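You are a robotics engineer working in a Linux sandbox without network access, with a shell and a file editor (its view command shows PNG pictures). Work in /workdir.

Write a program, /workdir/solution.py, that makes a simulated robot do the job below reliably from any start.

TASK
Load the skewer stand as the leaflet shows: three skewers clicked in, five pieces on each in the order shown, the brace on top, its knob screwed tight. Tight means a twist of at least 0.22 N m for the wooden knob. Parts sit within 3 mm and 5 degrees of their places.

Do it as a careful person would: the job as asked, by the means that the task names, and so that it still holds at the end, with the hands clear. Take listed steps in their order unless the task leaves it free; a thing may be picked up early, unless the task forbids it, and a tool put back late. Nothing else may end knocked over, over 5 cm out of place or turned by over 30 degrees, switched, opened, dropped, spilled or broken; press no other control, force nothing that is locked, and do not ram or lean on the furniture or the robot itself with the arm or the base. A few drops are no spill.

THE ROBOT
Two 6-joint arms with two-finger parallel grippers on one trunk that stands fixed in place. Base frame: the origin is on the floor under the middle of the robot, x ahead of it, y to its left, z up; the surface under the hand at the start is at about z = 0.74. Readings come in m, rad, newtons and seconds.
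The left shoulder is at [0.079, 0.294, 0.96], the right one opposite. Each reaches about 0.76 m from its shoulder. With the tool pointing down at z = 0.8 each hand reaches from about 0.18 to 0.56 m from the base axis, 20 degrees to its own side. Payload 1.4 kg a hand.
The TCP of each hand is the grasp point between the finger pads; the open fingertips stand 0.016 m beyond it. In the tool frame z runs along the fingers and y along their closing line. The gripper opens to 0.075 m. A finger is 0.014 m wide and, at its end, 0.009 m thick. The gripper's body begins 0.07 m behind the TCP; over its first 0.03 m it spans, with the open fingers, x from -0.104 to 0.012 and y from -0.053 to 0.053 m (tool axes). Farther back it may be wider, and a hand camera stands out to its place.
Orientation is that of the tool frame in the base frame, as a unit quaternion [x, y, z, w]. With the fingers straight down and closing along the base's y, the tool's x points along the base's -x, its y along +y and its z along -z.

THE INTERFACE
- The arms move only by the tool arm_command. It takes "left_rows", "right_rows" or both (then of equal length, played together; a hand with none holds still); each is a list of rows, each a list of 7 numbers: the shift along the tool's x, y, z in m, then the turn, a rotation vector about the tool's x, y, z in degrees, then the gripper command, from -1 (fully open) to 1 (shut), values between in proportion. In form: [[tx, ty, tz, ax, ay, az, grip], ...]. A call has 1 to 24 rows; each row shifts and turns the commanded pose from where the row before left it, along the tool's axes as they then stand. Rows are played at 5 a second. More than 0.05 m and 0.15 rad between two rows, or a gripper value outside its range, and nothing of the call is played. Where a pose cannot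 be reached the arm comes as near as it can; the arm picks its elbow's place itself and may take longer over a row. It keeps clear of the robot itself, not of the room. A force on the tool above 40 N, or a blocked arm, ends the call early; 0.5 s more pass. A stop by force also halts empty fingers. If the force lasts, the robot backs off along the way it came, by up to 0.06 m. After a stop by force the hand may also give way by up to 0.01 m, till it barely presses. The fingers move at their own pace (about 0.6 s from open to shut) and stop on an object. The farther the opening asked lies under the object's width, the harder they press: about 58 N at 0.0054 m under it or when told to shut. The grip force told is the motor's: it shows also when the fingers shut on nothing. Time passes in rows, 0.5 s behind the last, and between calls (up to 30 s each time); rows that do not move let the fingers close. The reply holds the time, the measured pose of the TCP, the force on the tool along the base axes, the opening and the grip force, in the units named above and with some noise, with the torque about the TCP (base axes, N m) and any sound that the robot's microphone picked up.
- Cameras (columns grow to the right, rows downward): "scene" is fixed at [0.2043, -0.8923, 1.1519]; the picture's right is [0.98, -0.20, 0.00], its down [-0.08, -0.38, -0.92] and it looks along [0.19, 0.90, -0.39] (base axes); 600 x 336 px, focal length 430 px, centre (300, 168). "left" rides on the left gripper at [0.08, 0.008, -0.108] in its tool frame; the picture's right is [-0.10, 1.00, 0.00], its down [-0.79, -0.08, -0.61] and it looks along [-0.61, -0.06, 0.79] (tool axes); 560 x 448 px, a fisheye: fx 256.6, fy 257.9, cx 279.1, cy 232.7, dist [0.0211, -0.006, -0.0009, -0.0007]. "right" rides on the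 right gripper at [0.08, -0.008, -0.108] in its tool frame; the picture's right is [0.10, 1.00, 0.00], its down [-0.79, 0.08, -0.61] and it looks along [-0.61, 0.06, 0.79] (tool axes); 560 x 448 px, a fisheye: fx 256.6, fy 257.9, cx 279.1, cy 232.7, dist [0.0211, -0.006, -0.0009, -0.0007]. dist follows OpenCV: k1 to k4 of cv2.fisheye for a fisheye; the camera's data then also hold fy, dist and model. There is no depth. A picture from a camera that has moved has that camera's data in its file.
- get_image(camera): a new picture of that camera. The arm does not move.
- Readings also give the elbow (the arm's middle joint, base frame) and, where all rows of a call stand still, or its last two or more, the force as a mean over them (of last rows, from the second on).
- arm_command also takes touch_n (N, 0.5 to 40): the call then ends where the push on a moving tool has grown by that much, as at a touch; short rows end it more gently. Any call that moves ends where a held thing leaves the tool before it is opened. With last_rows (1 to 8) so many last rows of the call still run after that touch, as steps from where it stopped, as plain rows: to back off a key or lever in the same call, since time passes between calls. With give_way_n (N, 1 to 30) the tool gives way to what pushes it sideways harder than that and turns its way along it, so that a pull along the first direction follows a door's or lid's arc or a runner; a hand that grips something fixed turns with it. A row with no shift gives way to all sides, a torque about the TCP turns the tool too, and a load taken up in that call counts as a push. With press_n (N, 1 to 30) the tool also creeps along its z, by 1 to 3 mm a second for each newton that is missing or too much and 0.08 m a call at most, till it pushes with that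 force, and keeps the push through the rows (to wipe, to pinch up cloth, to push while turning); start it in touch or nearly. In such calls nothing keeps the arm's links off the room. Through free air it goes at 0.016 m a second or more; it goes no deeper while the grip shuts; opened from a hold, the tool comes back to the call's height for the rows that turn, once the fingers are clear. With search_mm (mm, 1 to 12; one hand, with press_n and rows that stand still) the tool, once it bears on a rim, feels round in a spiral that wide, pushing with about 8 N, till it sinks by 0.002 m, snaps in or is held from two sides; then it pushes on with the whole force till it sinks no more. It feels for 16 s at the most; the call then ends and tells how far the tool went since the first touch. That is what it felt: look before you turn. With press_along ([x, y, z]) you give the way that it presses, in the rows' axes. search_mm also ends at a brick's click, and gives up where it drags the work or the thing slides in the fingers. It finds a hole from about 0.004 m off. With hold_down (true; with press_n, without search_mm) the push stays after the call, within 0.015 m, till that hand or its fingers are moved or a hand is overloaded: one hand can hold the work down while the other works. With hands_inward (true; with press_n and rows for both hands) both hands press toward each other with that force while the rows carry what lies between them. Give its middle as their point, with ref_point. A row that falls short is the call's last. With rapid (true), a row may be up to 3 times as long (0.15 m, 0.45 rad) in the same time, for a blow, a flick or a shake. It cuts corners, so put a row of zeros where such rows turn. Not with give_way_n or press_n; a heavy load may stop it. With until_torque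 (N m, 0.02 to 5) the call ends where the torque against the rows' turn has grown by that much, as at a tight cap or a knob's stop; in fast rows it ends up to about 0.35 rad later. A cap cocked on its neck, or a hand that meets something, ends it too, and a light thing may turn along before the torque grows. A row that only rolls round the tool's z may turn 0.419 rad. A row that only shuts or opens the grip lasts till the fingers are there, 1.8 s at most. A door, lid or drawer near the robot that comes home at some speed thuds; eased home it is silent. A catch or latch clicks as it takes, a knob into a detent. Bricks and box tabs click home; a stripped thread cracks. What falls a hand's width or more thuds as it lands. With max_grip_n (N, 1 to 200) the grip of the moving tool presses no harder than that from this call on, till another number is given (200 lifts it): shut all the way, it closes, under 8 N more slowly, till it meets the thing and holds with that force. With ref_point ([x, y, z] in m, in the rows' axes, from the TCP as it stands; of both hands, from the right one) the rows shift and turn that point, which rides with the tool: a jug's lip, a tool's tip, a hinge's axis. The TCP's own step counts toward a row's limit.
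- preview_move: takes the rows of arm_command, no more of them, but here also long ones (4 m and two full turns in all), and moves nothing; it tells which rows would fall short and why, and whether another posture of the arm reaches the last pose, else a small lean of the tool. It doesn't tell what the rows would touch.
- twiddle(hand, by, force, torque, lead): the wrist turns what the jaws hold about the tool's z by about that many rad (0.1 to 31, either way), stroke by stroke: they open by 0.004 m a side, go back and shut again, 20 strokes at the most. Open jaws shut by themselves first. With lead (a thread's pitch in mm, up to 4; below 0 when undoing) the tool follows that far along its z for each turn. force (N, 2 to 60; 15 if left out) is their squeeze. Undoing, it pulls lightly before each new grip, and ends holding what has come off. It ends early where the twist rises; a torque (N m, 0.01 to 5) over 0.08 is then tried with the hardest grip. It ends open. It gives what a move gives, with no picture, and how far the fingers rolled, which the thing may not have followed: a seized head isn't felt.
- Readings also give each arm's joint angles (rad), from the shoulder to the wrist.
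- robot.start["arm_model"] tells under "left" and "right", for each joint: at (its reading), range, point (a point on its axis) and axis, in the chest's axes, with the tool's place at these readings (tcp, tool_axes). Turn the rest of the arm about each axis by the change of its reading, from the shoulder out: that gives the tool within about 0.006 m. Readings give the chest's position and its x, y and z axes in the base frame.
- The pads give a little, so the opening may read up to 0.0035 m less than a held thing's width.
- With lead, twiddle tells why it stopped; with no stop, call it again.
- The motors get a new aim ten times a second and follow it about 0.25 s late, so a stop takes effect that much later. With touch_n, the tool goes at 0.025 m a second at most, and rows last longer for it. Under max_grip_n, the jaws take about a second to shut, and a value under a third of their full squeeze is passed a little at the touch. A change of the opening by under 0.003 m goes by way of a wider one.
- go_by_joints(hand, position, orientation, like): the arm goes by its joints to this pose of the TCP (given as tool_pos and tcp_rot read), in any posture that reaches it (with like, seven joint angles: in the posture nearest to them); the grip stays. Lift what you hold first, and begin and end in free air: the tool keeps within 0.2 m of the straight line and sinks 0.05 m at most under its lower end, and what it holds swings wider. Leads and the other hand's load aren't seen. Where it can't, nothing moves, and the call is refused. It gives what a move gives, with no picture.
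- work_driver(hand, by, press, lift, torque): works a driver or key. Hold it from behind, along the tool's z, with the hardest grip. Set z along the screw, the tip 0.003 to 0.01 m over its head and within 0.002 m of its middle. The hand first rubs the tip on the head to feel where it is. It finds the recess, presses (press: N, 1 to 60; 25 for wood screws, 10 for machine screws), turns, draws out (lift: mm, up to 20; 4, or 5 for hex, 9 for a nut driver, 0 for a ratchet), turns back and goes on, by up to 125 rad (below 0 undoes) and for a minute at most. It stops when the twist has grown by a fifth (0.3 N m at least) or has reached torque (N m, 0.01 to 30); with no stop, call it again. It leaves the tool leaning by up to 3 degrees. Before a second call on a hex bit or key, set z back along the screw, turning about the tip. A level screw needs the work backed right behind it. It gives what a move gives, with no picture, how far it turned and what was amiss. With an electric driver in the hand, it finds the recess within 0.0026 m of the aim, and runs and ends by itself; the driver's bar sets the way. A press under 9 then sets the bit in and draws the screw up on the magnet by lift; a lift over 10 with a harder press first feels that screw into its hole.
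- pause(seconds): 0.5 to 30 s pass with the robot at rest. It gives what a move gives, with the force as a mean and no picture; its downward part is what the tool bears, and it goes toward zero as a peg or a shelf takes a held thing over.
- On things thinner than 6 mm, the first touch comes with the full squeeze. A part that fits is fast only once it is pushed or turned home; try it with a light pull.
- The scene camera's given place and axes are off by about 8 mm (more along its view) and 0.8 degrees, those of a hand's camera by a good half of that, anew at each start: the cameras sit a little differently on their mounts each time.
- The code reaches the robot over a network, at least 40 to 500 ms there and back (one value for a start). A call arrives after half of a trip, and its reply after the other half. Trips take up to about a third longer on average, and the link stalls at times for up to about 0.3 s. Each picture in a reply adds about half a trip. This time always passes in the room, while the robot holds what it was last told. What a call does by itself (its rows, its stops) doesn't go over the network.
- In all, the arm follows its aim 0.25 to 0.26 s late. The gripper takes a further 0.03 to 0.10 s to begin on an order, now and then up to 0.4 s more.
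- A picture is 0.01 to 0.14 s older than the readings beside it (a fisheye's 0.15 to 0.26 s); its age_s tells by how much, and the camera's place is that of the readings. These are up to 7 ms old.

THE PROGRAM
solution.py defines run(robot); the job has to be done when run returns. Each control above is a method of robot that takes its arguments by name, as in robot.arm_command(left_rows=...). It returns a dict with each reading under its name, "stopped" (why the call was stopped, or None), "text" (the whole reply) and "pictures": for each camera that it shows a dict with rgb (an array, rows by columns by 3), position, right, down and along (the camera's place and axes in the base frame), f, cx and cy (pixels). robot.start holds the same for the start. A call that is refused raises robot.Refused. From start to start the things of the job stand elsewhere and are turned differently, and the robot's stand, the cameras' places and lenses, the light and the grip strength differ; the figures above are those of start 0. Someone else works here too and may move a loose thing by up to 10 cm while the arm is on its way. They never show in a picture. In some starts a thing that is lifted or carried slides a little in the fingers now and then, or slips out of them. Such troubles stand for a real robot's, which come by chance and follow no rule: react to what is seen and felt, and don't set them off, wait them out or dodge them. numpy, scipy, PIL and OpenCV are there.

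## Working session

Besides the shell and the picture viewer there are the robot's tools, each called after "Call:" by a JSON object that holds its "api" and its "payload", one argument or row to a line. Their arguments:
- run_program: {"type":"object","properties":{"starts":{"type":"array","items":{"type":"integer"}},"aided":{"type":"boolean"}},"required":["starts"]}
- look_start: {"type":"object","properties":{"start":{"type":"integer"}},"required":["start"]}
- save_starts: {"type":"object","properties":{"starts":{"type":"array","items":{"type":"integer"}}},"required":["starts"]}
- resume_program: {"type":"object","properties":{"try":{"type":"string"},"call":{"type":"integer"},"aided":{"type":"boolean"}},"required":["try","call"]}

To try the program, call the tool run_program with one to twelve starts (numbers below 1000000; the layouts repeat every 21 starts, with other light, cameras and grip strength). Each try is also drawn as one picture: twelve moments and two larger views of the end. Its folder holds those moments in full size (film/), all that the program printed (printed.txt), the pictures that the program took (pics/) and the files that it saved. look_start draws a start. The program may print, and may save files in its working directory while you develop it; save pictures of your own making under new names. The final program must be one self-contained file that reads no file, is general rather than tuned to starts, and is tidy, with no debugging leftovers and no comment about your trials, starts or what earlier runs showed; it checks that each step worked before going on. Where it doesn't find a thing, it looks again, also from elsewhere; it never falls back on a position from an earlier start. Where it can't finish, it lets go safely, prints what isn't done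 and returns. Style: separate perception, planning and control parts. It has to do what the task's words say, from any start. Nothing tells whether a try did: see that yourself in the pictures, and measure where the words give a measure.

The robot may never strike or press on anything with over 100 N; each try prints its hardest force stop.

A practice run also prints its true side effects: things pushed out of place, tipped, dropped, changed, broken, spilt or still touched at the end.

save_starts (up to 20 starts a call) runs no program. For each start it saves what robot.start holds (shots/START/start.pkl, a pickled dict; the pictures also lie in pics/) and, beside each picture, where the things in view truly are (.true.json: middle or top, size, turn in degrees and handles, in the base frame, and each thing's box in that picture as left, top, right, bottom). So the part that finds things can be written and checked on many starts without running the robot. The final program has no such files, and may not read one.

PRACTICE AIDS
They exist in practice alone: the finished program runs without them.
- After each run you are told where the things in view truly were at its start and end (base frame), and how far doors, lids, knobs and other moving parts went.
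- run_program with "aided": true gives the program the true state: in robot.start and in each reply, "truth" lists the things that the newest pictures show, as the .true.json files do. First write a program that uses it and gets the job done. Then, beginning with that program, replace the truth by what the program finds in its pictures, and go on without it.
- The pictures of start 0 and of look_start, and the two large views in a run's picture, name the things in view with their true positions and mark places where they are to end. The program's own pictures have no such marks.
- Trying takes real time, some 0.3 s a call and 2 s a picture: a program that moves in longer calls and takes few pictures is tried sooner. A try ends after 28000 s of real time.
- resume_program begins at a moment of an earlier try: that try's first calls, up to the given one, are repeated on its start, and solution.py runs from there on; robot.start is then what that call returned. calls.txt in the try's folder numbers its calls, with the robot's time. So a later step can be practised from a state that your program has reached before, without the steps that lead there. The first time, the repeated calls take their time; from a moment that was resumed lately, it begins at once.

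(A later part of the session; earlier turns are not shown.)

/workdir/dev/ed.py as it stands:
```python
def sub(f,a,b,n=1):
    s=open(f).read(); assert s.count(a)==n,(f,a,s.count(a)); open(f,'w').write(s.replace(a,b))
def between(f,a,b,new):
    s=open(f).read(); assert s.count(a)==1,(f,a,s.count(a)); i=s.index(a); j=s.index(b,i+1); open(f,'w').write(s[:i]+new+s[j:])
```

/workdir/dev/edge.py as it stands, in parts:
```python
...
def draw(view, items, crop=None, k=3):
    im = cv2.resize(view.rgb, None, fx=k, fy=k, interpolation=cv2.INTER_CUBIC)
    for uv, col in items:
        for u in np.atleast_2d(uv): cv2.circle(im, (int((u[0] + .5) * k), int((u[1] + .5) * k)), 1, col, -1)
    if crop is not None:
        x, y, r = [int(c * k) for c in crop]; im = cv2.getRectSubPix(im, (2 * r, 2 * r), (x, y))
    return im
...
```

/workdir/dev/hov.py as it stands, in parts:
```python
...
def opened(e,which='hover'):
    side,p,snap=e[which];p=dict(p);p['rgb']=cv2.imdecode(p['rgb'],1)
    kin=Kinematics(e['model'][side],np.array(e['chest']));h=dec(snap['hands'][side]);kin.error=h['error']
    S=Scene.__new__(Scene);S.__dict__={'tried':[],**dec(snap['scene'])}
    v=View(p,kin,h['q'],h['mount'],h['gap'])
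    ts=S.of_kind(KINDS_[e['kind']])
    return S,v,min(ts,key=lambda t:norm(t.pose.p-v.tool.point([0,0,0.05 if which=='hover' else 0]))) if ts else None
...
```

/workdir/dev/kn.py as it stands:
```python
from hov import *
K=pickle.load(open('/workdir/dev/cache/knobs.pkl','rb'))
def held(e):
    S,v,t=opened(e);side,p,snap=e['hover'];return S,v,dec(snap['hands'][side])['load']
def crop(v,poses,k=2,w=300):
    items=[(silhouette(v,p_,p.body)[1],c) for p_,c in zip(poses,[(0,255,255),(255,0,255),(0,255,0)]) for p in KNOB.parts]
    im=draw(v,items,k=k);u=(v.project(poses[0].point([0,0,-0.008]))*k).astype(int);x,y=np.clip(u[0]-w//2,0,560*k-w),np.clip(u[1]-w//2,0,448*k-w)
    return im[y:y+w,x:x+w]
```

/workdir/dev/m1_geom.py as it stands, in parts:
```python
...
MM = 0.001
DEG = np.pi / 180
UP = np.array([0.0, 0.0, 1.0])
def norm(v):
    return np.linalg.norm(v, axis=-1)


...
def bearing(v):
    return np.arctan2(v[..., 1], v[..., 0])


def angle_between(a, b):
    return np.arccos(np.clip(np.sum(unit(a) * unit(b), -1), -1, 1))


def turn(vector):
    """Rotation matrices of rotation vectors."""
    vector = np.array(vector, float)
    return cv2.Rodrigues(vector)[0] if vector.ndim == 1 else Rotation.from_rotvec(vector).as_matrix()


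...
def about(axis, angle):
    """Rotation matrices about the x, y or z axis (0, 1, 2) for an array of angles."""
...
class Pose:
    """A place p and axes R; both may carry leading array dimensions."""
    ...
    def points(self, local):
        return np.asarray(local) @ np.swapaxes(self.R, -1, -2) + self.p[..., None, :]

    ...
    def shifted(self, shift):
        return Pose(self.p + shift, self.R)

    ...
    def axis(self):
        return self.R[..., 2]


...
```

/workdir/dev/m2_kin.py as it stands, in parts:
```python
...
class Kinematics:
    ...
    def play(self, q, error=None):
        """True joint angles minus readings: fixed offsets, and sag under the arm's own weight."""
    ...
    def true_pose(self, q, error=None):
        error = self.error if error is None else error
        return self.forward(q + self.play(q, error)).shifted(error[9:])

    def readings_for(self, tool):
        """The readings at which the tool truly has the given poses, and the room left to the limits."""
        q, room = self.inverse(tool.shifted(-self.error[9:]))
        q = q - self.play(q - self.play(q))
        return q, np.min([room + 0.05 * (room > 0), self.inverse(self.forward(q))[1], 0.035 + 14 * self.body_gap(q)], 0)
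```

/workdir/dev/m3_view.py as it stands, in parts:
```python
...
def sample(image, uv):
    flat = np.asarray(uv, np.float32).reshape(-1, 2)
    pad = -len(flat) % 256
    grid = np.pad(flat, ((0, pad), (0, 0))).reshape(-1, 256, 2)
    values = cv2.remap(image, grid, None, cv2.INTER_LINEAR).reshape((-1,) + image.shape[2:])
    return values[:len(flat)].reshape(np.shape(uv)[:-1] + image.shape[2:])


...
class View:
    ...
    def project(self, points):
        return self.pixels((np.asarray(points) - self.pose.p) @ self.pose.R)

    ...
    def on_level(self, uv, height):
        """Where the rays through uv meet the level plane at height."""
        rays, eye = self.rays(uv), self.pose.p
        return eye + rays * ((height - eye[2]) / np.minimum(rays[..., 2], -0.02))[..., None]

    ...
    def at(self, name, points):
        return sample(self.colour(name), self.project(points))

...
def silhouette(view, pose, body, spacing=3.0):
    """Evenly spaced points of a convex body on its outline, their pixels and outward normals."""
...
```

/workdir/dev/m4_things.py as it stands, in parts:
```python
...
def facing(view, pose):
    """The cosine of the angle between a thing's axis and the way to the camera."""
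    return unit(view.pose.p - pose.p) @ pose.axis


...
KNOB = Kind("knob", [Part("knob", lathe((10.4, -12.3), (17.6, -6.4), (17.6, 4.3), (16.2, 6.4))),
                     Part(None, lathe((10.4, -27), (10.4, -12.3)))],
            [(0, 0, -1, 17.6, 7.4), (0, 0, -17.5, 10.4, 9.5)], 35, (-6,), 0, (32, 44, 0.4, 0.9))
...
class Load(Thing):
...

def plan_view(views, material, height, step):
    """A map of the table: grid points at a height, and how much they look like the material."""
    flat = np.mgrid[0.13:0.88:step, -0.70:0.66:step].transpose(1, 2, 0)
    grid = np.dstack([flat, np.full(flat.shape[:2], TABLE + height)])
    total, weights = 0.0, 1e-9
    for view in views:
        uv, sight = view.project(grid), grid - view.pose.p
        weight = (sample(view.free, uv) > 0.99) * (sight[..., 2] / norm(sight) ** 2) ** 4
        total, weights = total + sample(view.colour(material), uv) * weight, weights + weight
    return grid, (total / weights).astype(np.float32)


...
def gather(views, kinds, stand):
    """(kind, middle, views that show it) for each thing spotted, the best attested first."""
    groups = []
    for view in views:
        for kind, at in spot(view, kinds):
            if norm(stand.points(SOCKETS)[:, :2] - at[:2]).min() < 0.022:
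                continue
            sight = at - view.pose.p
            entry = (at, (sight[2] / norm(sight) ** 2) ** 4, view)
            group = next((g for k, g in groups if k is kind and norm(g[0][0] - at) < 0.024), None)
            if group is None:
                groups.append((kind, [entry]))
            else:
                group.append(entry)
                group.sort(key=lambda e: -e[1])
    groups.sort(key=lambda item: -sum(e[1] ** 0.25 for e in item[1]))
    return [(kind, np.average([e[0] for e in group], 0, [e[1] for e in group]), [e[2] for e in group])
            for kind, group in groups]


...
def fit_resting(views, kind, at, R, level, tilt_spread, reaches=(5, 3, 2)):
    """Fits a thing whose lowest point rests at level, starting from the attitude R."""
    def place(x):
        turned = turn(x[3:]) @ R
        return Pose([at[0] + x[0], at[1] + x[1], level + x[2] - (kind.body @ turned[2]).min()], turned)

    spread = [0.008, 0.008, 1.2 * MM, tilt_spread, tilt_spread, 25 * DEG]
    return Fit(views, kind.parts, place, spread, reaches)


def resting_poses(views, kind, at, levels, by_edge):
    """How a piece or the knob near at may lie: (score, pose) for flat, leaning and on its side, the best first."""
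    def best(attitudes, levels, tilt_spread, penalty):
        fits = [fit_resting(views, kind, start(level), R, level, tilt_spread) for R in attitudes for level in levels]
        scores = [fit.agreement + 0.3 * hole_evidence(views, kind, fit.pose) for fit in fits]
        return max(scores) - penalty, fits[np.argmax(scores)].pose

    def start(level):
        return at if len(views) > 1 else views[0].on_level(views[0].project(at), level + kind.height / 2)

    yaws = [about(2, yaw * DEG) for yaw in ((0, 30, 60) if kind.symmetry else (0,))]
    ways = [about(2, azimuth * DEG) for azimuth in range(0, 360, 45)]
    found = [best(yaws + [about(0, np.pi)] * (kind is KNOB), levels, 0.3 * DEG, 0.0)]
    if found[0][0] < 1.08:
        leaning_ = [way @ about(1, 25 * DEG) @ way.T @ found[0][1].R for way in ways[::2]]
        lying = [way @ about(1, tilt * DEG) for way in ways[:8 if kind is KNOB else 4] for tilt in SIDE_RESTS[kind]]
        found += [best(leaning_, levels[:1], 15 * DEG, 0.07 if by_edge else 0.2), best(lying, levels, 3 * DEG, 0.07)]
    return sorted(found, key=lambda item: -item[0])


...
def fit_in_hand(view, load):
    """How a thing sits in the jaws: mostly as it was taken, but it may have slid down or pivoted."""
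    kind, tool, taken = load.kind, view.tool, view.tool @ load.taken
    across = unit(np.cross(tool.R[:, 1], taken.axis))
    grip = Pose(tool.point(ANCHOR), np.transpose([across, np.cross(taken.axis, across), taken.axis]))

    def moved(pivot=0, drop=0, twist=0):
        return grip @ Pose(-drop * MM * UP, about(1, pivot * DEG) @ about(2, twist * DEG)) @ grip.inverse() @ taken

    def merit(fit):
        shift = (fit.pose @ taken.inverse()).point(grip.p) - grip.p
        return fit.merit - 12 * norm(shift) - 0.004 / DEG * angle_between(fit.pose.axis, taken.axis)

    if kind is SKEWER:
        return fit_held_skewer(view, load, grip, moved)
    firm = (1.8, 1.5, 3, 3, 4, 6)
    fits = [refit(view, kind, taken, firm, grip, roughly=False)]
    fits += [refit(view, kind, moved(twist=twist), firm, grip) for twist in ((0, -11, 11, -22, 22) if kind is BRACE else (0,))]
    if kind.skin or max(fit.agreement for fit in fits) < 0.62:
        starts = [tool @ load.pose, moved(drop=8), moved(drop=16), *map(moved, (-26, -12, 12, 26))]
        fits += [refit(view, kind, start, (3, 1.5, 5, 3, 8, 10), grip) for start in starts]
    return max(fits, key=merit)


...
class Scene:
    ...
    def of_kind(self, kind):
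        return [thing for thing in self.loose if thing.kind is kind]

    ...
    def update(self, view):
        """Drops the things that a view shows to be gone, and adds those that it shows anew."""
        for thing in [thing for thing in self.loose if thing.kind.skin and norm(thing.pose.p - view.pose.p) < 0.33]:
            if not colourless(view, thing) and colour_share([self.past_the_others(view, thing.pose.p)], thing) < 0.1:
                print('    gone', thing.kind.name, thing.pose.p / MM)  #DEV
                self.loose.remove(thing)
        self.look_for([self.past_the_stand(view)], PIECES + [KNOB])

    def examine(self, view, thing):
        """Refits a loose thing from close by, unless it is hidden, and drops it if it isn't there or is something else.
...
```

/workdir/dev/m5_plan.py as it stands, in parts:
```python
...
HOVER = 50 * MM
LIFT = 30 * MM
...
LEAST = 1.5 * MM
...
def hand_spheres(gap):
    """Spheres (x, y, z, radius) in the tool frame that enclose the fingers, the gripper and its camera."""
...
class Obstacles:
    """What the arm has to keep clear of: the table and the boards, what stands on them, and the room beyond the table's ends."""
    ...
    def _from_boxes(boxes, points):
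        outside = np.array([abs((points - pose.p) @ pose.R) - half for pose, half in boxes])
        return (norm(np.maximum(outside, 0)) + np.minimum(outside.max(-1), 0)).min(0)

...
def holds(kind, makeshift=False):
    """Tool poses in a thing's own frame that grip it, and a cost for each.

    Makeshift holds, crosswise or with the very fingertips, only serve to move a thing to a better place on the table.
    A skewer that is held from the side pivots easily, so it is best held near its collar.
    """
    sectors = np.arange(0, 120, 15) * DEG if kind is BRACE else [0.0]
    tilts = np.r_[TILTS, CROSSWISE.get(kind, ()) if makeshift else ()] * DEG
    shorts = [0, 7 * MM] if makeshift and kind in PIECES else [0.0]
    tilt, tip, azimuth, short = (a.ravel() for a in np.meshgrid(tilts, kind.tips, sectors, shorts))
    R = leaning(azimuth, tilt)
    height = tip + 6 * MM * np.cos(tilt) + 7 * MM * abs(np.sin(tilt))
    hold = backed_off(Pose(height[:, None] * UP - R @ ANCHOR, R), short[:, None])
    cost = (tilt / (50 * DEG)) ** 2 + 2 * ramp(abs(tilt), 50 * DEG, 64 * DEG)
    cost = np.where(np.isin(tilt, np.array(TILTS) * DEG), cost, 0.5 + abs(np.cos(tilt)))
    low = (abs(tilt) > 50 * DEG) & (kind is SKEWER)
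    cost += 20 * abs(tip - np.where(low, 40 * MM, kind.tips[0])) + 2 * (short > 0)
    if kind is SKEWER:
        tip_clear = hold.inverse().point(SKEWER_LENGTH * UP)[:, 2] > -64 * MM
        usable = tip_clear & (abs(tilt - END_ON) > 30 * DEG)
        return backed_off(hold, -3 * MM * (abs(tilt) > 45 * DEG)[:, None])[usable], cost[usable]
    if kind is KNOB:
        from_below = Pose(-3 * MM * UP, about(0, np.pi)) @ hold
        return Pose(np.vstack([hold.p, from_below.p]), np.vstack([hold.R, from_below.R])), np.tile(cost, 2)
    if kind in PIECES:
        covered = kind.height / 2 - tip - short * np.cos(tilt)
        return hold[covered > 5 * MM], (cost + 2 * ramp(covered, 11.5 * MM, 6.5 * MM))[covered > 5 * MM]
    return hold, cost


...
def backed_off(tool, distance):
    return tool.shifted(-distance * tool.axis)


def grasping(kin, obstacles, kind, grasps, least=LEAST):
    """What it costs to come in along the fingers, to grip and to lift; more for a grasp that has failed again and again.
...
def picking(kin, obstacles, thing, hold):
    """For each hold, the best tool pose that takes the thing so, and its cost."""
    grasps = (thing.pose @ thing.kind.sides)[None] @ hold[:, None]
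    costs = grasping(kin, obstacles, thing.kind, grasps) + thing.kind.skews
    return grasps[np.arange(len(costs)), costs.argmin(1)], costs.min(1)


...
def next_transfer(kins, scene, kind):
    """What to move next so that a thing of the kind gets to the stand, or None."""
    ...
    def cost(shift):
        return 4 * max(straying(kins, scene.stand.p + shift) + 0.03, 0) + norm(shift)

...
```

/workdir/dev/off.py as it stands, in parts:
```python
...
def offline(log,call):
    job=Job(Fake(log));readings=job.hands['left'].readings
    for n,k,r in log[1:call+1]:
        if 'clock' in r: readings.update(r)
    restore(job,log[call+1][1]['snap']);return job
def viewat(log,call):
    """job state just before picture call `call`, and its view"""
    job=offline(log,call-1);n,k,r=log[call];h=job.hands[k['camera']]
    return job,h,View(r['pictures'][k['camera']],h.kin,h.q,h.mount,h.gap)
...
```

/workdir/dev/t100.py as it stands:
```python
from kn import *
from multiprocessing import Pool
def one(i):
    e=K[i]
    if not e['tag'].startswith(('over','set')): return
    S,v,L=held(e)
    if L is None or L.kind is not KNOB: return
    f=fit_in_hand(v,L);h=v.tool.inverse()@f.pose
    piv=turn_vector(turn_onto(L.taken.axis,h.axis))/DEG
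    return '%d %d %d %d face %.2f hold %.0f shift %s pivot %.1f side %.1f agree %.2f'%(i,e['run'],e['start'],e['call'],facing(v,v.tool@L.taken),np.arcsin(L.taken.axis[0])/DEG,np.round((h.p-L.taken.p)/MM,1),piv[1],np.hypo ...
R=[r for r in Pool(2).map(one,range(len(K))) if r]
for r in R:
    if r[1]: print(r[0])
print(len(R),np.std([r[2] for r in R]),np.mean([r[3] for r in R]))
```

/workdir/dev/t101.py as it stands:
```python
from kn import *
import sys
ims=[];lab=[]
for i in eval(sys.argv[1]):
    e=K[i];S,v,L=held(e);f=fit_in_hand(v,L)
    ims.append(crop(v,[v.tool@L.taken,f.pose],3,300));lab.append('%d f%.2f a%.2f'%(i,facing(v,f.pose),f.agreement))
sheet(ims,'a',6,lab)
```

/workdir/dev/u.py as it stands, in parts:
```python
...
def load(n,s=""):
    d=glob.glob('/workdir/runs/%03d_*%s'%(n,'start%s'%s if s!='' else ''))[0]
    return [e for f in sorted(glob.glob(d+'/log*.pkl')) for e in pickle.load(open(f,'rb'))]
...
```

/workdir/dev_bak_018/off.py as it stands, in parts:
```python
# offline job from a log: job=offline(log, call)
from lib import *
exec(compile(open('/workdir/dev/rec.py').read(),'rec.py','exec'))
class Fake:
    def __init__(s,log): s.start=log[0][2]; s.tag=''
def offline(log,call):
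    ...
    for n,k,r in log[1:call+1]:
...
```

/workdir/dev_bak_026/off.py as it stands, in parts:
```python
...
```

View /workdir/v/a.png

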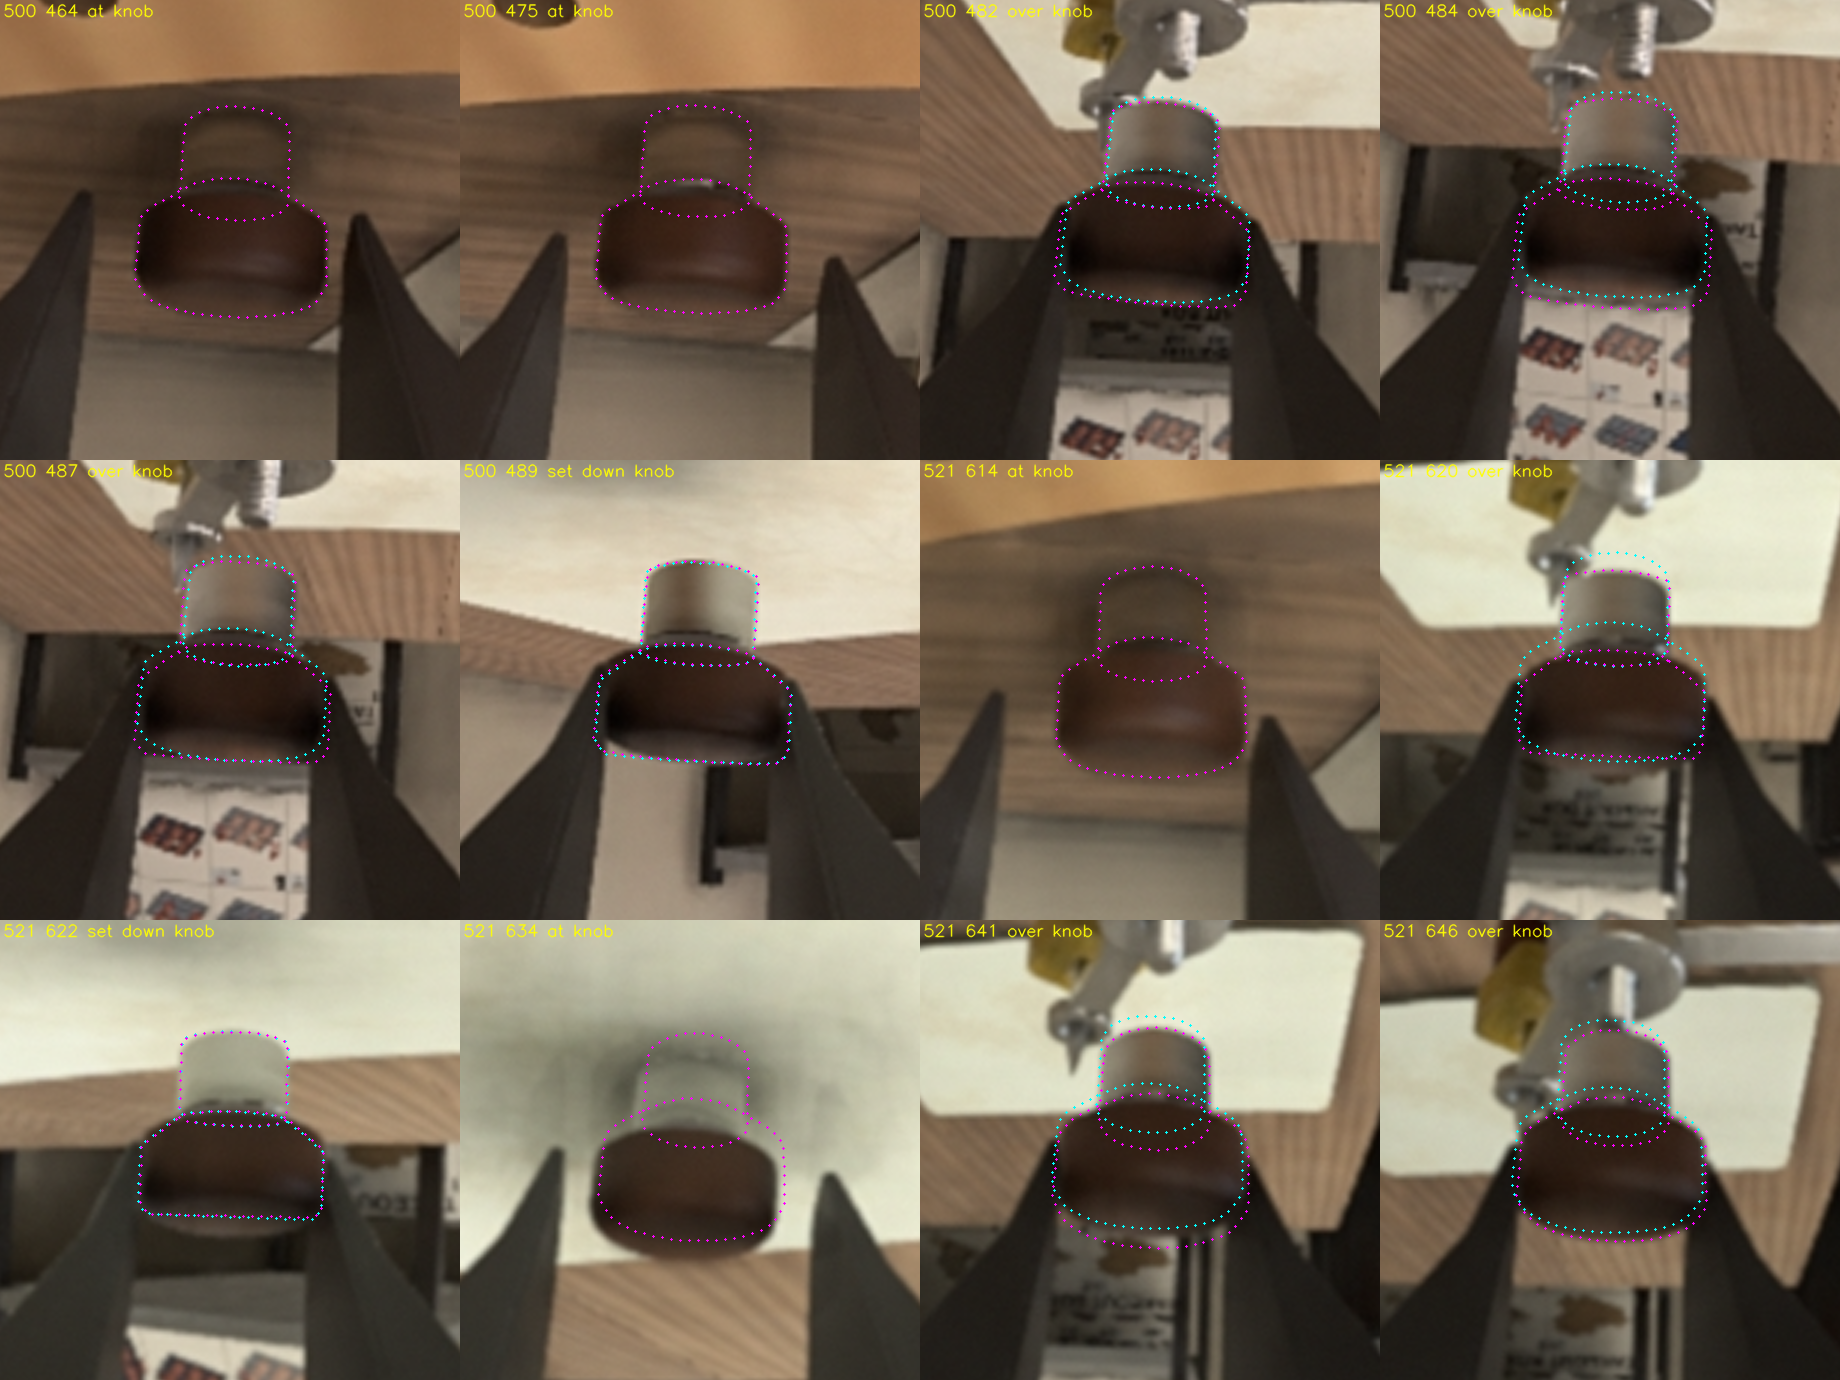

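```bash
cd /workdir/dev; sed -i 's/e=K\[i\];S,v,L=held(e);f=fit_in_hand(v,L)/e=K[i];S,v,L=held(e)\n    if not L: continue\n    f=fit_in_hand(v,L)/' t101.py; python t101.py "[15,16,72,75,76,119,120,150,151,152,185,186,187,191,192,252,253]" && echo ok
```

```text
ok
```

View /workdir/v/a.png

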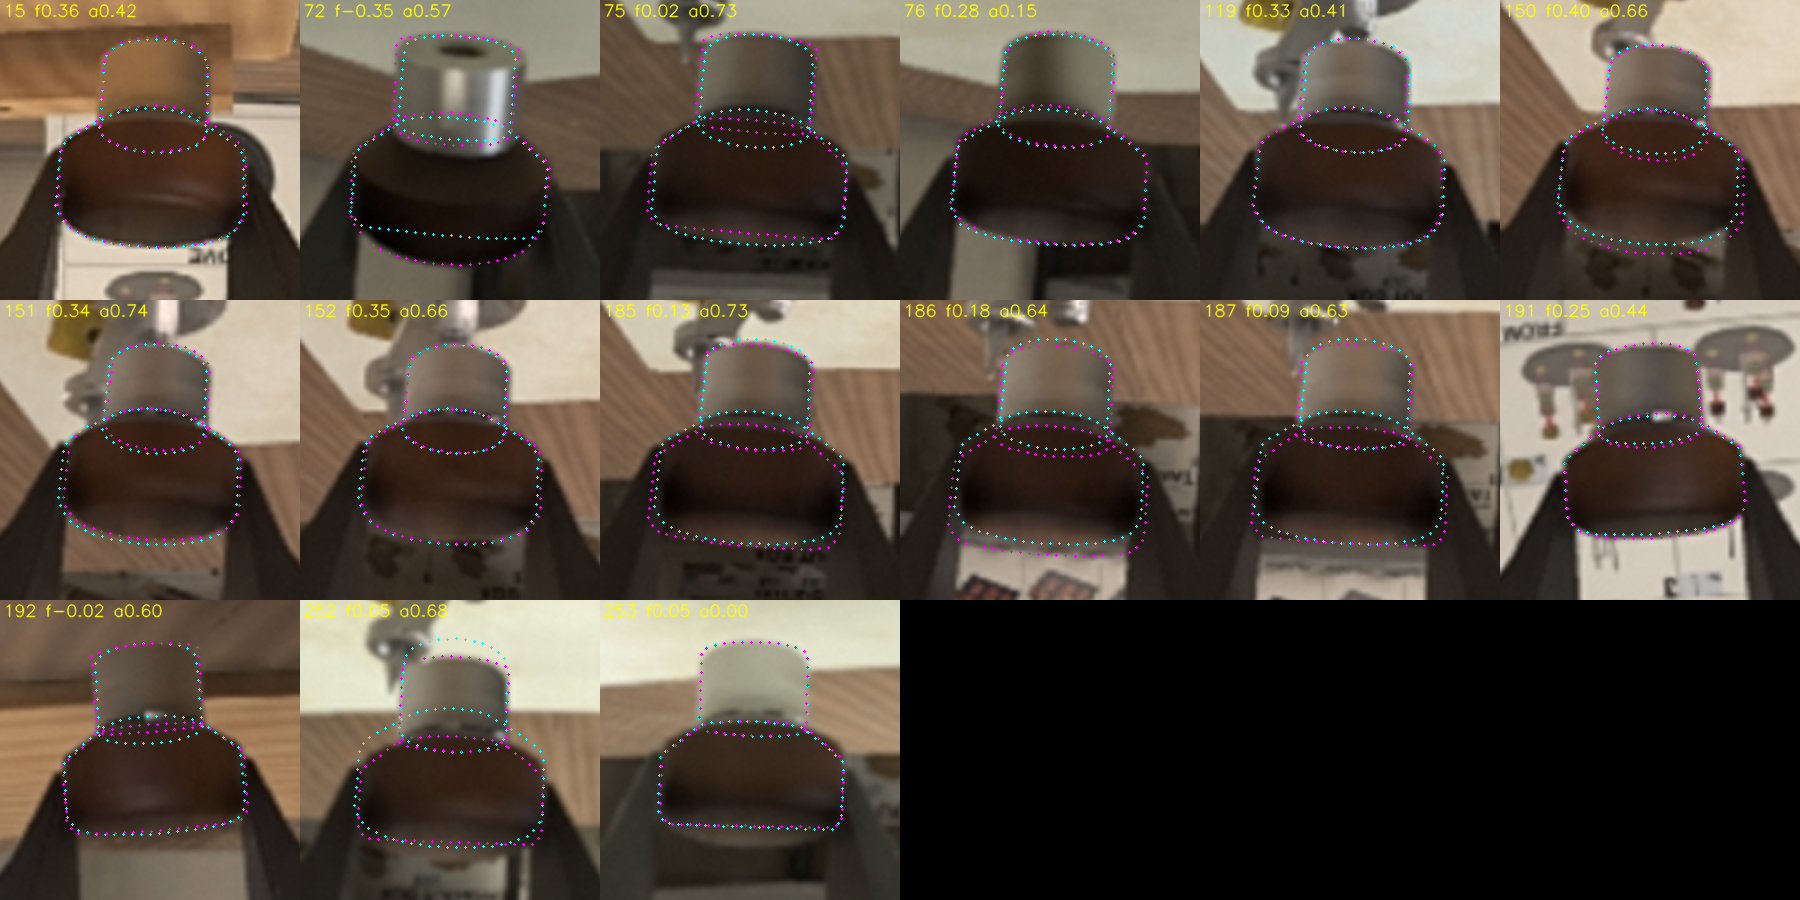

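```bash
cd /workdir/dev; cat > _e.py <<'E'
from ed import *
f='m4_things.py'
sub(f,'''        return fit.merit - 12 * norm(shift) - 0.004 / DEG * angle_between(fit.pose.axis, taken.axis)
''','''        return fit.merit - 12 * norm(shift) - 0.016 / (play * DEG) * angle_between(fit.pose.axis, taken.axis)
''')
sub(f,'''    firm = (1.8, 1.5, 3, 3, 4, 6)
''','''    play = 1.2 if kind is KNOB and abs(facing(view, taken)) < 0.45 else 4
    firm = (0.45 * play, 1.5, 3, 3, play, 6)
''')
sub(f,'''    """How a thing sits in the jaws: mostly as it was taken, but it may have slid down or pivoted."""''',
'''    """How a thing sits in the jaws: mostly as it was taken, but it may have slid down or pivoted.

    Seen from the side, the gloss on the knob's top feigns a pivot, so there the fit is given little play.
    """''')
sub(f,'''        fits = [fit_resting(views, kind, start(level), R, level, tilt_spread) for R in attitudes for level in levels]''',
'''        fits = [fit_resting(views, kind, at, R, level, tilt_spread) for R in attitudes for level in levels]''')
sub(f,'''    def start(level):
        return at if len(views) > 1 else views[0].on_level(views[0].project(at), level + kind.height / 2)

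''','')
sub(f,'''    found = [best(yaws + [about(0, np.pi)] * (kind is KNOB), levels, 0.3 * DEG, 0.0)]
    if found[0][0] < 1.08:
''','''    found = [best(yaws, levels, 0.3 * DEG, 0.0)]
    if kind is KNOB:
        found.append(best([about(0, np.pi)], levels, 0.3 * DEG, 0.03))
    if found[0][0] < 1.08:
''')
sub(f,'''    """Fits a thing whose lowest point rests at level, starting from the attitude R."""
    def place(x):
        turned = turn(x[3:]) @ R
        return Pose([at[0] + x[0], at[1] + x[1], level + x[2] - (kind.body @ turned[2]).min()], turned)

''','''    """Fits a thing that shows at at and whose lowest point rests at level, starting from the attitude R."""
    def place(x):
        turned = turn(x[3:]) @ R
        return Pose([start[0] + x[0], start[1] + x[1], level + x[2] - (kind.body @ turned[2]).min()], turned)

    start = np.average([view.on_level(view.project(at), level - (kind.body @ R[2]).min()) for view in views], 0,
                       [sharpness(view, at) for view in views])
''')
sub(f,'''def plan_view(views, material, height, step):''','''def sharpness(view, at):
    """The weight of a view for places on the table: the nearer and the more from above, the greater."""
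    sight = at - view.pose.p
    return (sight[..., 2] / norm(sight) ** 2) ** 4


def plan_view(views, material, height, step):''')
sub(f,'''        uv, sight = view.project(grid), grid - view.pose.p
        weight = (sample(view.free, uv) > 0.99) * (sight[..., 2] / norm(sight) ** 2) ** 4
''','''        uv = view.project(grid)
        weight = (sample(view.free, uv) > 0.99) * sharpness(view, grid)
''')
sub(f,'''            sight = at - view.pose.p
            entry = (at, (sight[2] / norm(sight) ** 2) ** 4, view)
''','''            entry = (at, sharpness(view, at), view)
''')
E
python _e.py; OMP_NUM_THREADS=1 python t100.py
cat > t102.py <<'E'
from kn import *
from multiprocessing import Pool
def one(i):
    e=K[i]
    if not e['tag'].startswith('hover'): return
    S,v,t=opened(e)
    if t is None: return
    was=t.pose;buf=io.StringIO()
    with contextlib.redirect_stdout(buf):
        S.update(v)
        seen=S.examine(v,t) if t in S.loose else None
    p=seen or was
    return '%d %d %d %d was %.0f now %.0f %s %s'%(i,e['run'],e['start'],e['call'],angle_between(was.axis,UP)/DEG,angle_between(p.axis,UP)/DEG,'GONE'*(t not in S.loose),' '.join(l.strip() for l in buf.getvalue().splitlines())[:150]),t not in S.loose or min(p.axis[2],was.axis[2])<0.95 or norm(p.p-was.p)>0.01
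for r in Pool(2).map(one,range(len(K))):
    if r and r[1]: print(r[0])
E
OMP_NUM_THREADS=1 python t102.py
```

```text
15 37 228 499 face 0.34 hold -38 shift [0.4 0.3 0. ] pivot -0.7 side 0.5 agree 0.53
72 40 308 507 face 0.11 hold -52 shift [-4.5 -0.1 -3.4] pivot 0.4 side 2.8 agree 0.48
75 40 308 521 face 0.25 hold -44 shift [ 1.  -0.  -0.7] pivot -1.4 side 0.3 agree 0.48
76 40 308 523 face 0.25 hold -44 shift [ 0.3 -0.   0. ] pivot 0.4 side 0.7 agree 0.24
119 41 437 504 face 0.34 hold -36 shift [-0.2 -0.3  0.2] pivot 0.3 side 0.6 agree 0.47
157 47 509 518 face -1.00 hold -30 shift [-0.3 -0.1 -0.6] pivot -1.2 side 0.7 agree 0.05
185 48 500 482 face 0.27 hold -39 shift [-0.2  0.  -0.3] pivot -1.4 side 0.8 agree 0.39
186 48 500 484 face 0.27 hold -39 shift [-1.6  0.2 -2.3] pivot 1.5 side 0.8 agree 0.40
187 48 500 487 face 0.27 hold -39 shift [ 1.3  0.1 -5.9] pivot 10.0 side 1.4 agree 0.63
191 48 500 529 face 0.18 hold -46 shift [-0.   0.2 -0.1] pivot -2.9 side 0.1 agree 0.39
192 48 500 558 face 0.18 hold -46 shift [-0.1 -0.1  0.1] pivot 0.0 side 0.1 agree 0.55
206 48 504 523 face 0.73 hold -10 shift [-0.9  0.2  0.7] pivot -4.4 side 0.6 agree 0.94
253 48 521 622 face 0.05 hold -52 shift [0.1 0.2 0.1] pivot 0.2 side 0.8 agree 0.00
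256 48 521 641 face 0.39 hold -33 shift [ 0.4  0.5 -4.9] pivot -4.5 side 0.5 agree 0.72
122 1.4325240471438594 0.7725053722629499
48 40 302 508 was 0 now 19  ways ['19: 0.74', '20: 0.71', '19: 0.68', '93: 0.45', '173: 0.39', '24: 0.68'] examine [4.175 6.152 2.345] tilt 19 agree 0.74
49 40 302 510 was 19 now 0  ways ['14: 0.58', '11: 0.69', '3: 0.80', '21: 0.82', '71: 0.55', '170: 0.54'] examine [-3.515 -5.222 -1.915] tilt 3 agree 0.80
66 40 308 452 was 180 now 180  ways ['172: 0.26', '178: 0.76', '178: 0.75', '103: 0.38', '10: 0.20', '39: 0.24'] examine [11.815  1.077  1.199] tilt 178 agree 0.76
67 40 308 480 was 180 now 180  ways ['179: 0.65', '179: 0.66', '179: 0.66', '59: 0.23', '3: 0.21', '46: 0.16'] examine [ 3.711  2.754 -1.925] tilt 179 agree 0.65
70 40 308 498 was 70 now 100  ways ['68: 0.58', '78: 0.45', '100: 0.77', '174: 0.38', '6: 0.49', '14: 0.44'] examine [ 3.493 -5.348 -0.971] tilt 100 agree 0.77
73 40 308 513 was 0 now 0  ways ['1: 0.78', '1: 0.77', '1: 0.77', '1: 0.78', '56: 0.55', '168: 0.35'] examine [ -2.984 -12.742   0.   ] tilt 1 agree 0.78
77 40 308 529 was 0 now 0  ways ['2: 0.23', '1: 0.89', '1: 0.88', '64: 0.57', '1: 0.87', '167: 0.38'] examine [9.047 7.58  0.   ] tilt 1 agree 0.89
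97 41 423 430 was 0 now 0 GONE gone knob [ 554.443 -400.903  767.   ] new knob [ 544.576 -453.455  768.074] tilt 0 score 0.89 1
155 47 509 508 was 180 now 180  
158 47 509 525 was 70 now 106  ways ['82: 0.39', '83: 0.41', '106: 0.77', '6: 0.34', '175: 0.30', '22: 0.38'] examine [ 0.408  1.67  -0.91 ] tilt 106 agree 0.77
159 47 509 527 was 82 now 103  ways ['100: 0.72', '100: 0.73', '103: 0.83', '4: 0.39', '175: 0.32', '30: 0.34'] examine [ 0.987  2.869 -0.202] tilt 103 agree 0.83
160 47 509 530 was 100 now 100  
161 47 509 557 was 79 now 106  ways ['98: 0.69', '98: 0.70', '106: 0.76', '2: 0.31', '177: 0.31', '41: 0.33'] examine [-1.715 -2.441  0.273] tilt 106 agree 0.76
162 47 509 560 was 98 now 98  
163 47 509 589 was 68 now 68  
164 47 509 617 was 76 now 76  
165 47 509 643 was 83 now 104  ways ['104: 0.74', '104: 0.74', '108: 0.72', '2: 0.36', '176: 0.37', '32: 0.44'] examine [-0.598 -1.327  0.25 ] tilt 104 agree 0.74
166 47 509 646 was 104 now 100  ways ['100: 0.74', '100: 0.72', '100: 0.73', '177: 0.26', '2: 0.49', '24: 0.47'] examine [-0.134 -3.141 -0.049] tilt 100 agree 0.74
170 47 509 670 was 70 now 70  
171 47 509 674 was 67 now 94  ways ['67: 0.30', '75: 0.33', '94: 0.58', '10: 0.51', '172: 0.37', '26: 0.39'] examine [-4.905 -9.512 -2.254] tilt 94 agree 0.58
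172 47 509 676 was 180 now 180  
173 47 509 679 was 81 now 81  new knob [285.039 246.236 767.889] tilt 13 score 1.09 1
236 48 518 460 was 0 now 180  ways ['4: 0.40', '3: 0.39', '177: 0.76', '100: 0.59', '4: 0.16', '36: 0.31'] examine [ 31.182  -3.41  -20.249] tilt 177 agree 0.76
237 48 518 512 was 0 now 180  ways ['4: 0.37', '4: 0.41', '175: 0.79', '108: 0.57', '4: 0.14', '33: 0.24'] examine [ 27.622  -3.126 -20.452] tilt 175 agree 0.79
238 48 518 565 was 0 now 180  ways ['9: 0.23', '4: 0.47', '178: 0.80', '68: 0.62', '14: 0.18', '18: 0.38'] examine [ 31.457  -6.677 -20.303] tilt 178 agree 0.80
239 48 518 591 was 0 now 180  ways ['5: 0.48', '8: 0.40', '179: 0.78', '63: 0.64', '1: 0.19', '35: 0.57'] examine [ 27.733   1.048 -20.318] tilt 179 agree 0.78
240 48 518 593 was 67 now 67  
254 48 521 628 was 0 now 0  ways ['1: 0.80', '2: 0.80', '1: 0.81', '177: 0.30', '92: 0.25', '2: 0.79'] examine [ 8.151 10.493  0.   ] tilt 1 agree 0.80
```

```bash
cd /workdir/dev; cat > _e.py <<'E'
from ed import *
f='m5_plan.py'
sub(f,'''    """For each hold, the best tool pose that takes the thing so, and its cost."""
    grasps = (thing.pose @ thing.kind.sides)[None] @ hold[:, None]
    costs = grasping(kin, obstacles, thing.kind, grasps) + thing.kind.skews
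''','''    """For each hold, the best tool pose that takes the thing so, and its cost. With no other way, the hand may graze."""
    grasps = (thing.pose @ thing.kind.sides)[None] @ hold[:, None]
    costs = grasping(kin, obstacles, thing.kind, grasps) + thing.kind.skews
    if costs.min() > 3:
        costs = np.minimum(costs, grasping(kin, obstacles, thing.kind, grasps, -LEAST) + thing.kind.skews + 3)
''')
sub(f,'''    A skewer that is held from the side pivots easily, so it is best held near its collar.
''','''    A skewer that is held from the side pivots easily, so it is best held near its collar. The knob's place in the jaws
    is hard to tell from the side.
''')
sub(f,'''    if kind is KNOB:
        from_below =''','''    if kind is KNOB:
        cost += 5 * (tilt > 35 * DEG) * (not makeshift)
        from_below =''')
E
python _e.py; cat > t103.py <<'E'
from off import *
import time,sys
def show(tr):
    if tr is None: print('  None');return
    print('  ',tr.thing.kind.name,tr.side,tr.thing.pose.p/MM,'to',tr.end.p/MM,'endtilt %.0f'%(angle_between(tr.end.axis,UP)/DEG),'cost %.2f'%tr.cost,'tilt %.0f az %.0f hold %.0f'%(angle_between(tr.grasp.axis,-UP)/DEG,bearing(tr.grasp.axis)/DEG,np.arcsin(-tr.hold.R[2,0])/DEG))
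if __name__=='__main__':
  for run,s,calls in eval(sys.argv[1]):
    log=load(run,s)
    for call in calls:
        job=offline(log,call);S=job.scene;S.tried=[]
        t0=time.time();print(run,s,call,[(t.pose.p/MM,round(t.pose.axis[2],2)) for t in S.of_kind(S.next_kind)]);show(next_transfer(job.kins,S,S.next_kind));print('   %.1fs'%(time.time()-t0))
E
python t103.py "[(48,518,[433,461,513,539,566,592]),(48,500,[458]),(48,521,[607]),(47,508,[470]),(47,501,[450])]"
```

```text
48 518 433 [(array([ 634.593, -382.21 ,  758.056]), np.float64(-0.19))]
  None
   0.2s
48 518 461 [(array([ 635.674, -380.386,  758.059]), np.float64(-0.19))]
  None
   0.2s
48 518 513 [(array([ 647.957, -384.406,  746.4  ]), np.float64(-1.0))]
   knob right [ 647.957 -384.406  746.4  ] to [ 343.195 -375.518  768.079] endtilt 100 cost 12.60 tilt 44 az 22 hold -44
   1.4s
48 518 539 [(array([ 648.123, -381.769,  747.812]), np.float64(-1.0))]
  None
   0.8s
48 518 566 [(array([ 648.472, -382.109,  746.4  ]), np.float64(-1.0))]
  None
   0.9s
48 518 592 [(array([ 642.895, -382.544,  760.079]), np.float64(0.39))]
   knob right [ 642.895 -382.544  760.079] to [ 313.266 -261.734  767.   ] endtilt 0 cost 1.32 tilt 49 az 25 hold -20
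   3.2s
48 500 458 [(array([ 654.771, -358.725,  766.847]), np.float64(1.0))]
   knob right [ 654.771 -358.725  766.847] to [458.043 -71.366 944.   ] endtilt 0 cost 0.64 tilt 32 az 1 hold 32
   0.1s
48 521 607 [(array([ 657.323, -361.796,  764.839]), np.float64(1.0))]
   knob right [ 657.323 -361.796  764.839] to [400.389 -95.057 943.998] endtilt 0 cost 0.72 tilt 32 az -1 hold 32
   0.1s
47 508 470 []
  None
   0.0s
47 501 450 []
  None
   0.0s
```

```bash
cd /workdir/dev; cat > _e.py <<'E'
from ed import *
f='m5_plan.py'
between(f,'''def picking(kin, obstacles, thing, hold):''','''# Where a thing is to go.''','''def picking(kin, obstacles, thing, hold):
    """For each hold, the best tool pose that takes the thing so, and its cost.

    Where room is short, the open jaws may stand off centre round the thing, and graze what is beside it.
    """
    kind = thing.kind
    grasps = (thing.pose @ kind.sides)[None] @ hold[:, None]
    costs = grasping(kin, obstacles, kind, grasps) + kind.skews
    for tight in [grasps @ Pose([0, aside * MM, 0]) for aside in (0, -3.5, 3.5) if costs.min() > 3]:
        cost = grasping(kin, obstacles, kind, tight, -LEAST / 2) + kind.skews + 2
        grasps.p[cost < costs], costs = tight.p[cost < costs], np.minimum(cost, costs)
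    return grasps[np.arange(len(costs)), costs.argmin(1)], costs.min(1)


''')
E
python _e.py; sed -n 1,141p m1_geom.py | grep -n "class Pose" -A45 | head -70; python t103.py "[(48,518,[433,461,513,539,566,592]),(48,500,[458]),(48,521,[607])]"
```

```text
95:class Pose:
96-    """A place p and axes R; both may carry leading array dimensions."""
97-
98-    def __init__(self, p, R=None):
99-        self.p = np.array(p, float)
100-        self.R = np.eye(3) if R is None else np.array(R, float)
101-        if self.p.shape[:-1] != self.R.shape[:-2]:
102-            self.p, self.R = self.p + 0 * self.R[..., 0], self.R + 0 * self.p[..., None]
103-
104-    def __matmul__(self, other):
105-        return Pose(self.p + apply(self.R, other.p), self.R @ other.R)
106-
107-    def __getitem__(self, index):
108-        index = np.index_exp[index]
109-        return Pose(self.p[index + np.index_exp[:]], self.R[index + np.index_exp[:, :]])
110-
111-    def inverse(self):
112-        Rt = np.swapaxes(self.R, -1, -2)
113-        return Pose(-apply(Rt, self.p), Rt)
114-
115-    def points(self, local):
116-        return np.asarray(local) @ np.swapaxes(self.R, -1, -2) + self.p[..., None, :]
117-
118-    def point(self, local):
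119-        return self.p + apply(self.R, local)
120-
121-    def shifted(self, shift):
122-        return Pose(self.p + shift, self.R)
123-
124-    def nudged(self, x):
125-        """Shifted by x[:3] and turned in place by the rotation vector x[3:6]."""
126-        return Pose(self.p + x[..., :3], turn(x[..., 3:6]) @ self.R)
127-
128-    def toward(self, other, fractions):
129-        """Poses on the straight way to other."""
130-        f = np.asarray(fractions)[:, None]
131-        return self.nudged(f * np.r_[other.p - self.p, turn_vector(other.R @ self.R.T)])
132-
133-    @property
134-    def axis(self):
135-        return self.R[..., 2]
136-
137-
138-def stack(poses):
139-    return Pose([pose.p for pose in poses], [pose.R for pose in poses])
140-
48 518 433 [(array([ 634.593, -382.21 ,  758.056]), np.float64(-0.19))]
  None
   0.4s
48 518 461 [(array([ 635.674, -380.386,  758.059]), np.float64(-0.19))]
  None
   0.4s
48 518 513 [(array([ 647.957, -384.406,  746.4  ]), np.float64(-1.0))]
  None
   1.7s
48 518 539 [(array([ 648.123, -381.769,  747.812]), np.float64(-1.0))]
  None
   1.0s
48 518 566 [(array([ 648.472, -382.109,  746.4  ]), np.float64(-1.0))]
  None
   1.6s
48 518 592 [(array([ 642.895, -382.544,  760.079]), np.float64(0.39))]
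   knob right [ 642.895 -382.544  760.079] to [ 313.266 -261.734  767.   ] endtilt 0 cost 1.32 tilt 49 az 25 hold -20
   3.3s
48 500 458 [(array([ 654.771, -358.725,  766.847]), np.float64(1.0))]
   knob right [ 654.771 -358.725  766.847] to [458.043 -71.366 944.   ] endtilt 0 cost 0.64 tilt 32 az 1 hold 32
   0.1s
48 521 607 [(array([ 657.323, -361.796,  764.839]), np.float64(1.0))]
   knob right [ 657.323 -361.796  764.839] to [400.389 -95.057 943.998] endtilt 0 cost 0.72 tilt 32 az -1 hold 32
   0.1s
```

```bash
cd /workdir/dev; cat > t97.py <<'E'
from off import *
log=load(48,518)
job=offline(log,566);S=job.scene;t=S.of_kind(KNOB)[0];kin=job.kins['right']
O=Obstacles(S,[t]);sp=hand_spheres(KNOB.opening)
hold,aw=holds(KNOB,True)
names=['base','trunk','leaflet','holder','end','end','peg']
for j in range(len(aw)//2,len(aw)):
  tilt=np.arcsin(-hold[j].R[2,0])/DEG
  if not -50<tilt<-30: continue
  g=(t.pose@KNOB.sides)@hold[j]
  for i in range(len(g.p)):
    stops=backed_off(g[i][None],np.array([0,0.4,1,0])[:,None]*HOVER).shifted(np.outer([0,0,0,LIFT],UP))
    q,room=kin.readings_for(stops)
    if room.min()<0.05: continue
    c=kin.true_pose(q).points(sp[:,:3]);out=[]
    for n,b in zip(names,O.boxes):
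        d=O._from_boxes([b],c)-sp[:,3]
        if d.min()<0.005: k=np.unravel_index(d.argmin(),d.shape);out.append('%s %.1f stop %d sphere %s'%(n,d.min()/MM,k[0],np.round(sp[k[1]]/MM)))
    print('tilt %.0f az %.0f'%(tilt,bearing(g[i].axis)/DEG),out)
job,h,v=viewat(log,565)
L=S.leaflet@Pose(np.zeros(3),about(1,-55*DEG))
pts=np.array([[x,y,0] for y in (-0.215,-0.21) for x in np.linspace(0,0.2,40)]+[[0,y,0] for y in np.linspace(-0.21,0,40)])
im=draw(v,[(v.project(L.points(pts)),(0,255,255)),(silhouette(v,t.pose,KNOB.body)[1],(255,0,255))],k=2)
cv2.imwrite('/workdir/v/a.png',im[100:700,200:1000,::-1])
E
python t97.py
```

```text
tilt -32 az -30 ['leaflet -5.4 stop 0 sphere [  0.  32. -16.   7.]']
tilt -32 az -45 ['leaflet -8.7 stop 0 sphere [  0.  32. -16.   7.]']
tilt -32 az 30 ['leaflet -0.3 stop 0 sphere [-15.  29.   5.   4.]']
tilt -32 az 15 ['leaflet -5.5 stop 0 sphere [-27.  30.  -2.   5.]']
tilt -32 az -0 ['leaflet -6.4 stop 0 sphere [-40.  32. -16.   7.]']
tilt -32 az -15 ['leaflet -4.8 stop 0 sphere [ 2. 30. -2.  5.]']
tilt -38 az -30 ['leaflet -6.4 stop 0 sphere [-13.  32. -16.   7.]']
tilt -38 az -45 ['leaflet -10.3 stop 0 sphere [  0.  32. -16.   7.]']
tilt -38 az -60 ['leaflet -12.1 stop 0 sphere [ -2.  34. -31.   9.]']
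tilt -38 az 45 ['holder 1.0 stop 0 sphere [  87.    0. -117.   26.]']
tilt -38 az 30 ['leaflet 1.0 stop 0 sphere [-2. 29. 12.  4.]', 'holder 3.4 stop 0 sphere [  87.    0. -117.   26.]']
tilt -38 az 15 ['leaflet -3.4 stop 0 sphere [-15.  29.   5.   4.]']
tilt -38 az -0 ['leaflet -3.4 stop 0 sphere [-17.  30.  -2.   5.]']
tilt -38 az -15 ['leaflet -5.0 stop 0 sphere [ 2. 30. -2.  5.]', 'holder 4.6 stop 0 sphere [  87.    0. -117.   26.]']
tilt -44 az -30 ['leaflet -6.4 stop 1 sphere [ 2. 29. 12.  4.]', 'holder -2.9 stop 0 sphere [  87.    0. -117.   26.]']
tilt -44 az -45 ['leaflet -11.6 stop 0 sphere [  0.  32. -16.   7.]']
tilt -44 az -60 ['leaflet -12.3 stop 0 sphere [ -2.  34. -31.   9.]']
tilt -44 az 45 ['holder -14.5 stop 0 sphere [  87.    0. -117.   26.]']
tilt -44 az 30 ['leaflet 1.1 stop 0 sphere [-2. 29. 12.  4.]', 'holder -7.0 stop 0 sphere [  87.    0. -117.   26.]']
tilt -44 az 15 ['leaflet -2.9 stop 0 sphere [-15.  29.   5.   4.]', 'holder 2.7 stop 0 sphere [  87.    0. -117.   26.]']
tilt -44 az -0 ['leaflet -3.3 stop 0 sphere [-27.  30.  -2.   5.]', 'holder 3.6 stop 0 sphere [  87.    0. -117.   26.]']
tilt -44 az -15 ['leaflet -5.2 stop 0 sphere [ 2. 30. -2.  5.]', 'holder -4.6 stop 0 sphere [  87.    0. -117.   26.]']
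tilt -48 az -30 ['leaflet -6.7 stop 1 sphere [ 2. 29. 12.  4.]', 'holder -4.9 stop 0 sphere [  87.    0. -117.   26.]']
tilt -48 az -45 ['leaflet -12.2 stop 0 sphere [  0.  32. -16.   7.]']
tilt -48 az -60 ['leaflet -12.6 stop 0 sphere [ -2.  34. -31.   9.]']
tilt -48 az 45 ['holder -23.9 stop 0 sphere [  87.    0. -117.   26.]']
tilt -48 az 30 ['leaflet 1.1 stop 0 sphere [-2. 29. 12.  4.]', 'holder -9.3 stop 0 sphere [  87.    0. -117.   26.]']
tilt -48 az 15 ['leaflet -2.2 stop 0 sphere [-15.  29.   5.   4.]', 'holder 2.1 stop 0 sphere [  87.    0. -117.   26.]']
tilt -48 az -0 ['leaflet -3.2 stop 0 sphere [-27.  30.  -2.   5.]', 'holder 3.1 stop 0 sphere [  87.    0. -117.   26.]']
tilt -48 az -15 ['leaflet -5.3 stop 0 sphere [ 2. 30. -2.  5.]', 'holder -6.4 stop 0 sphere [  87.    0. -117.   26.]']
```

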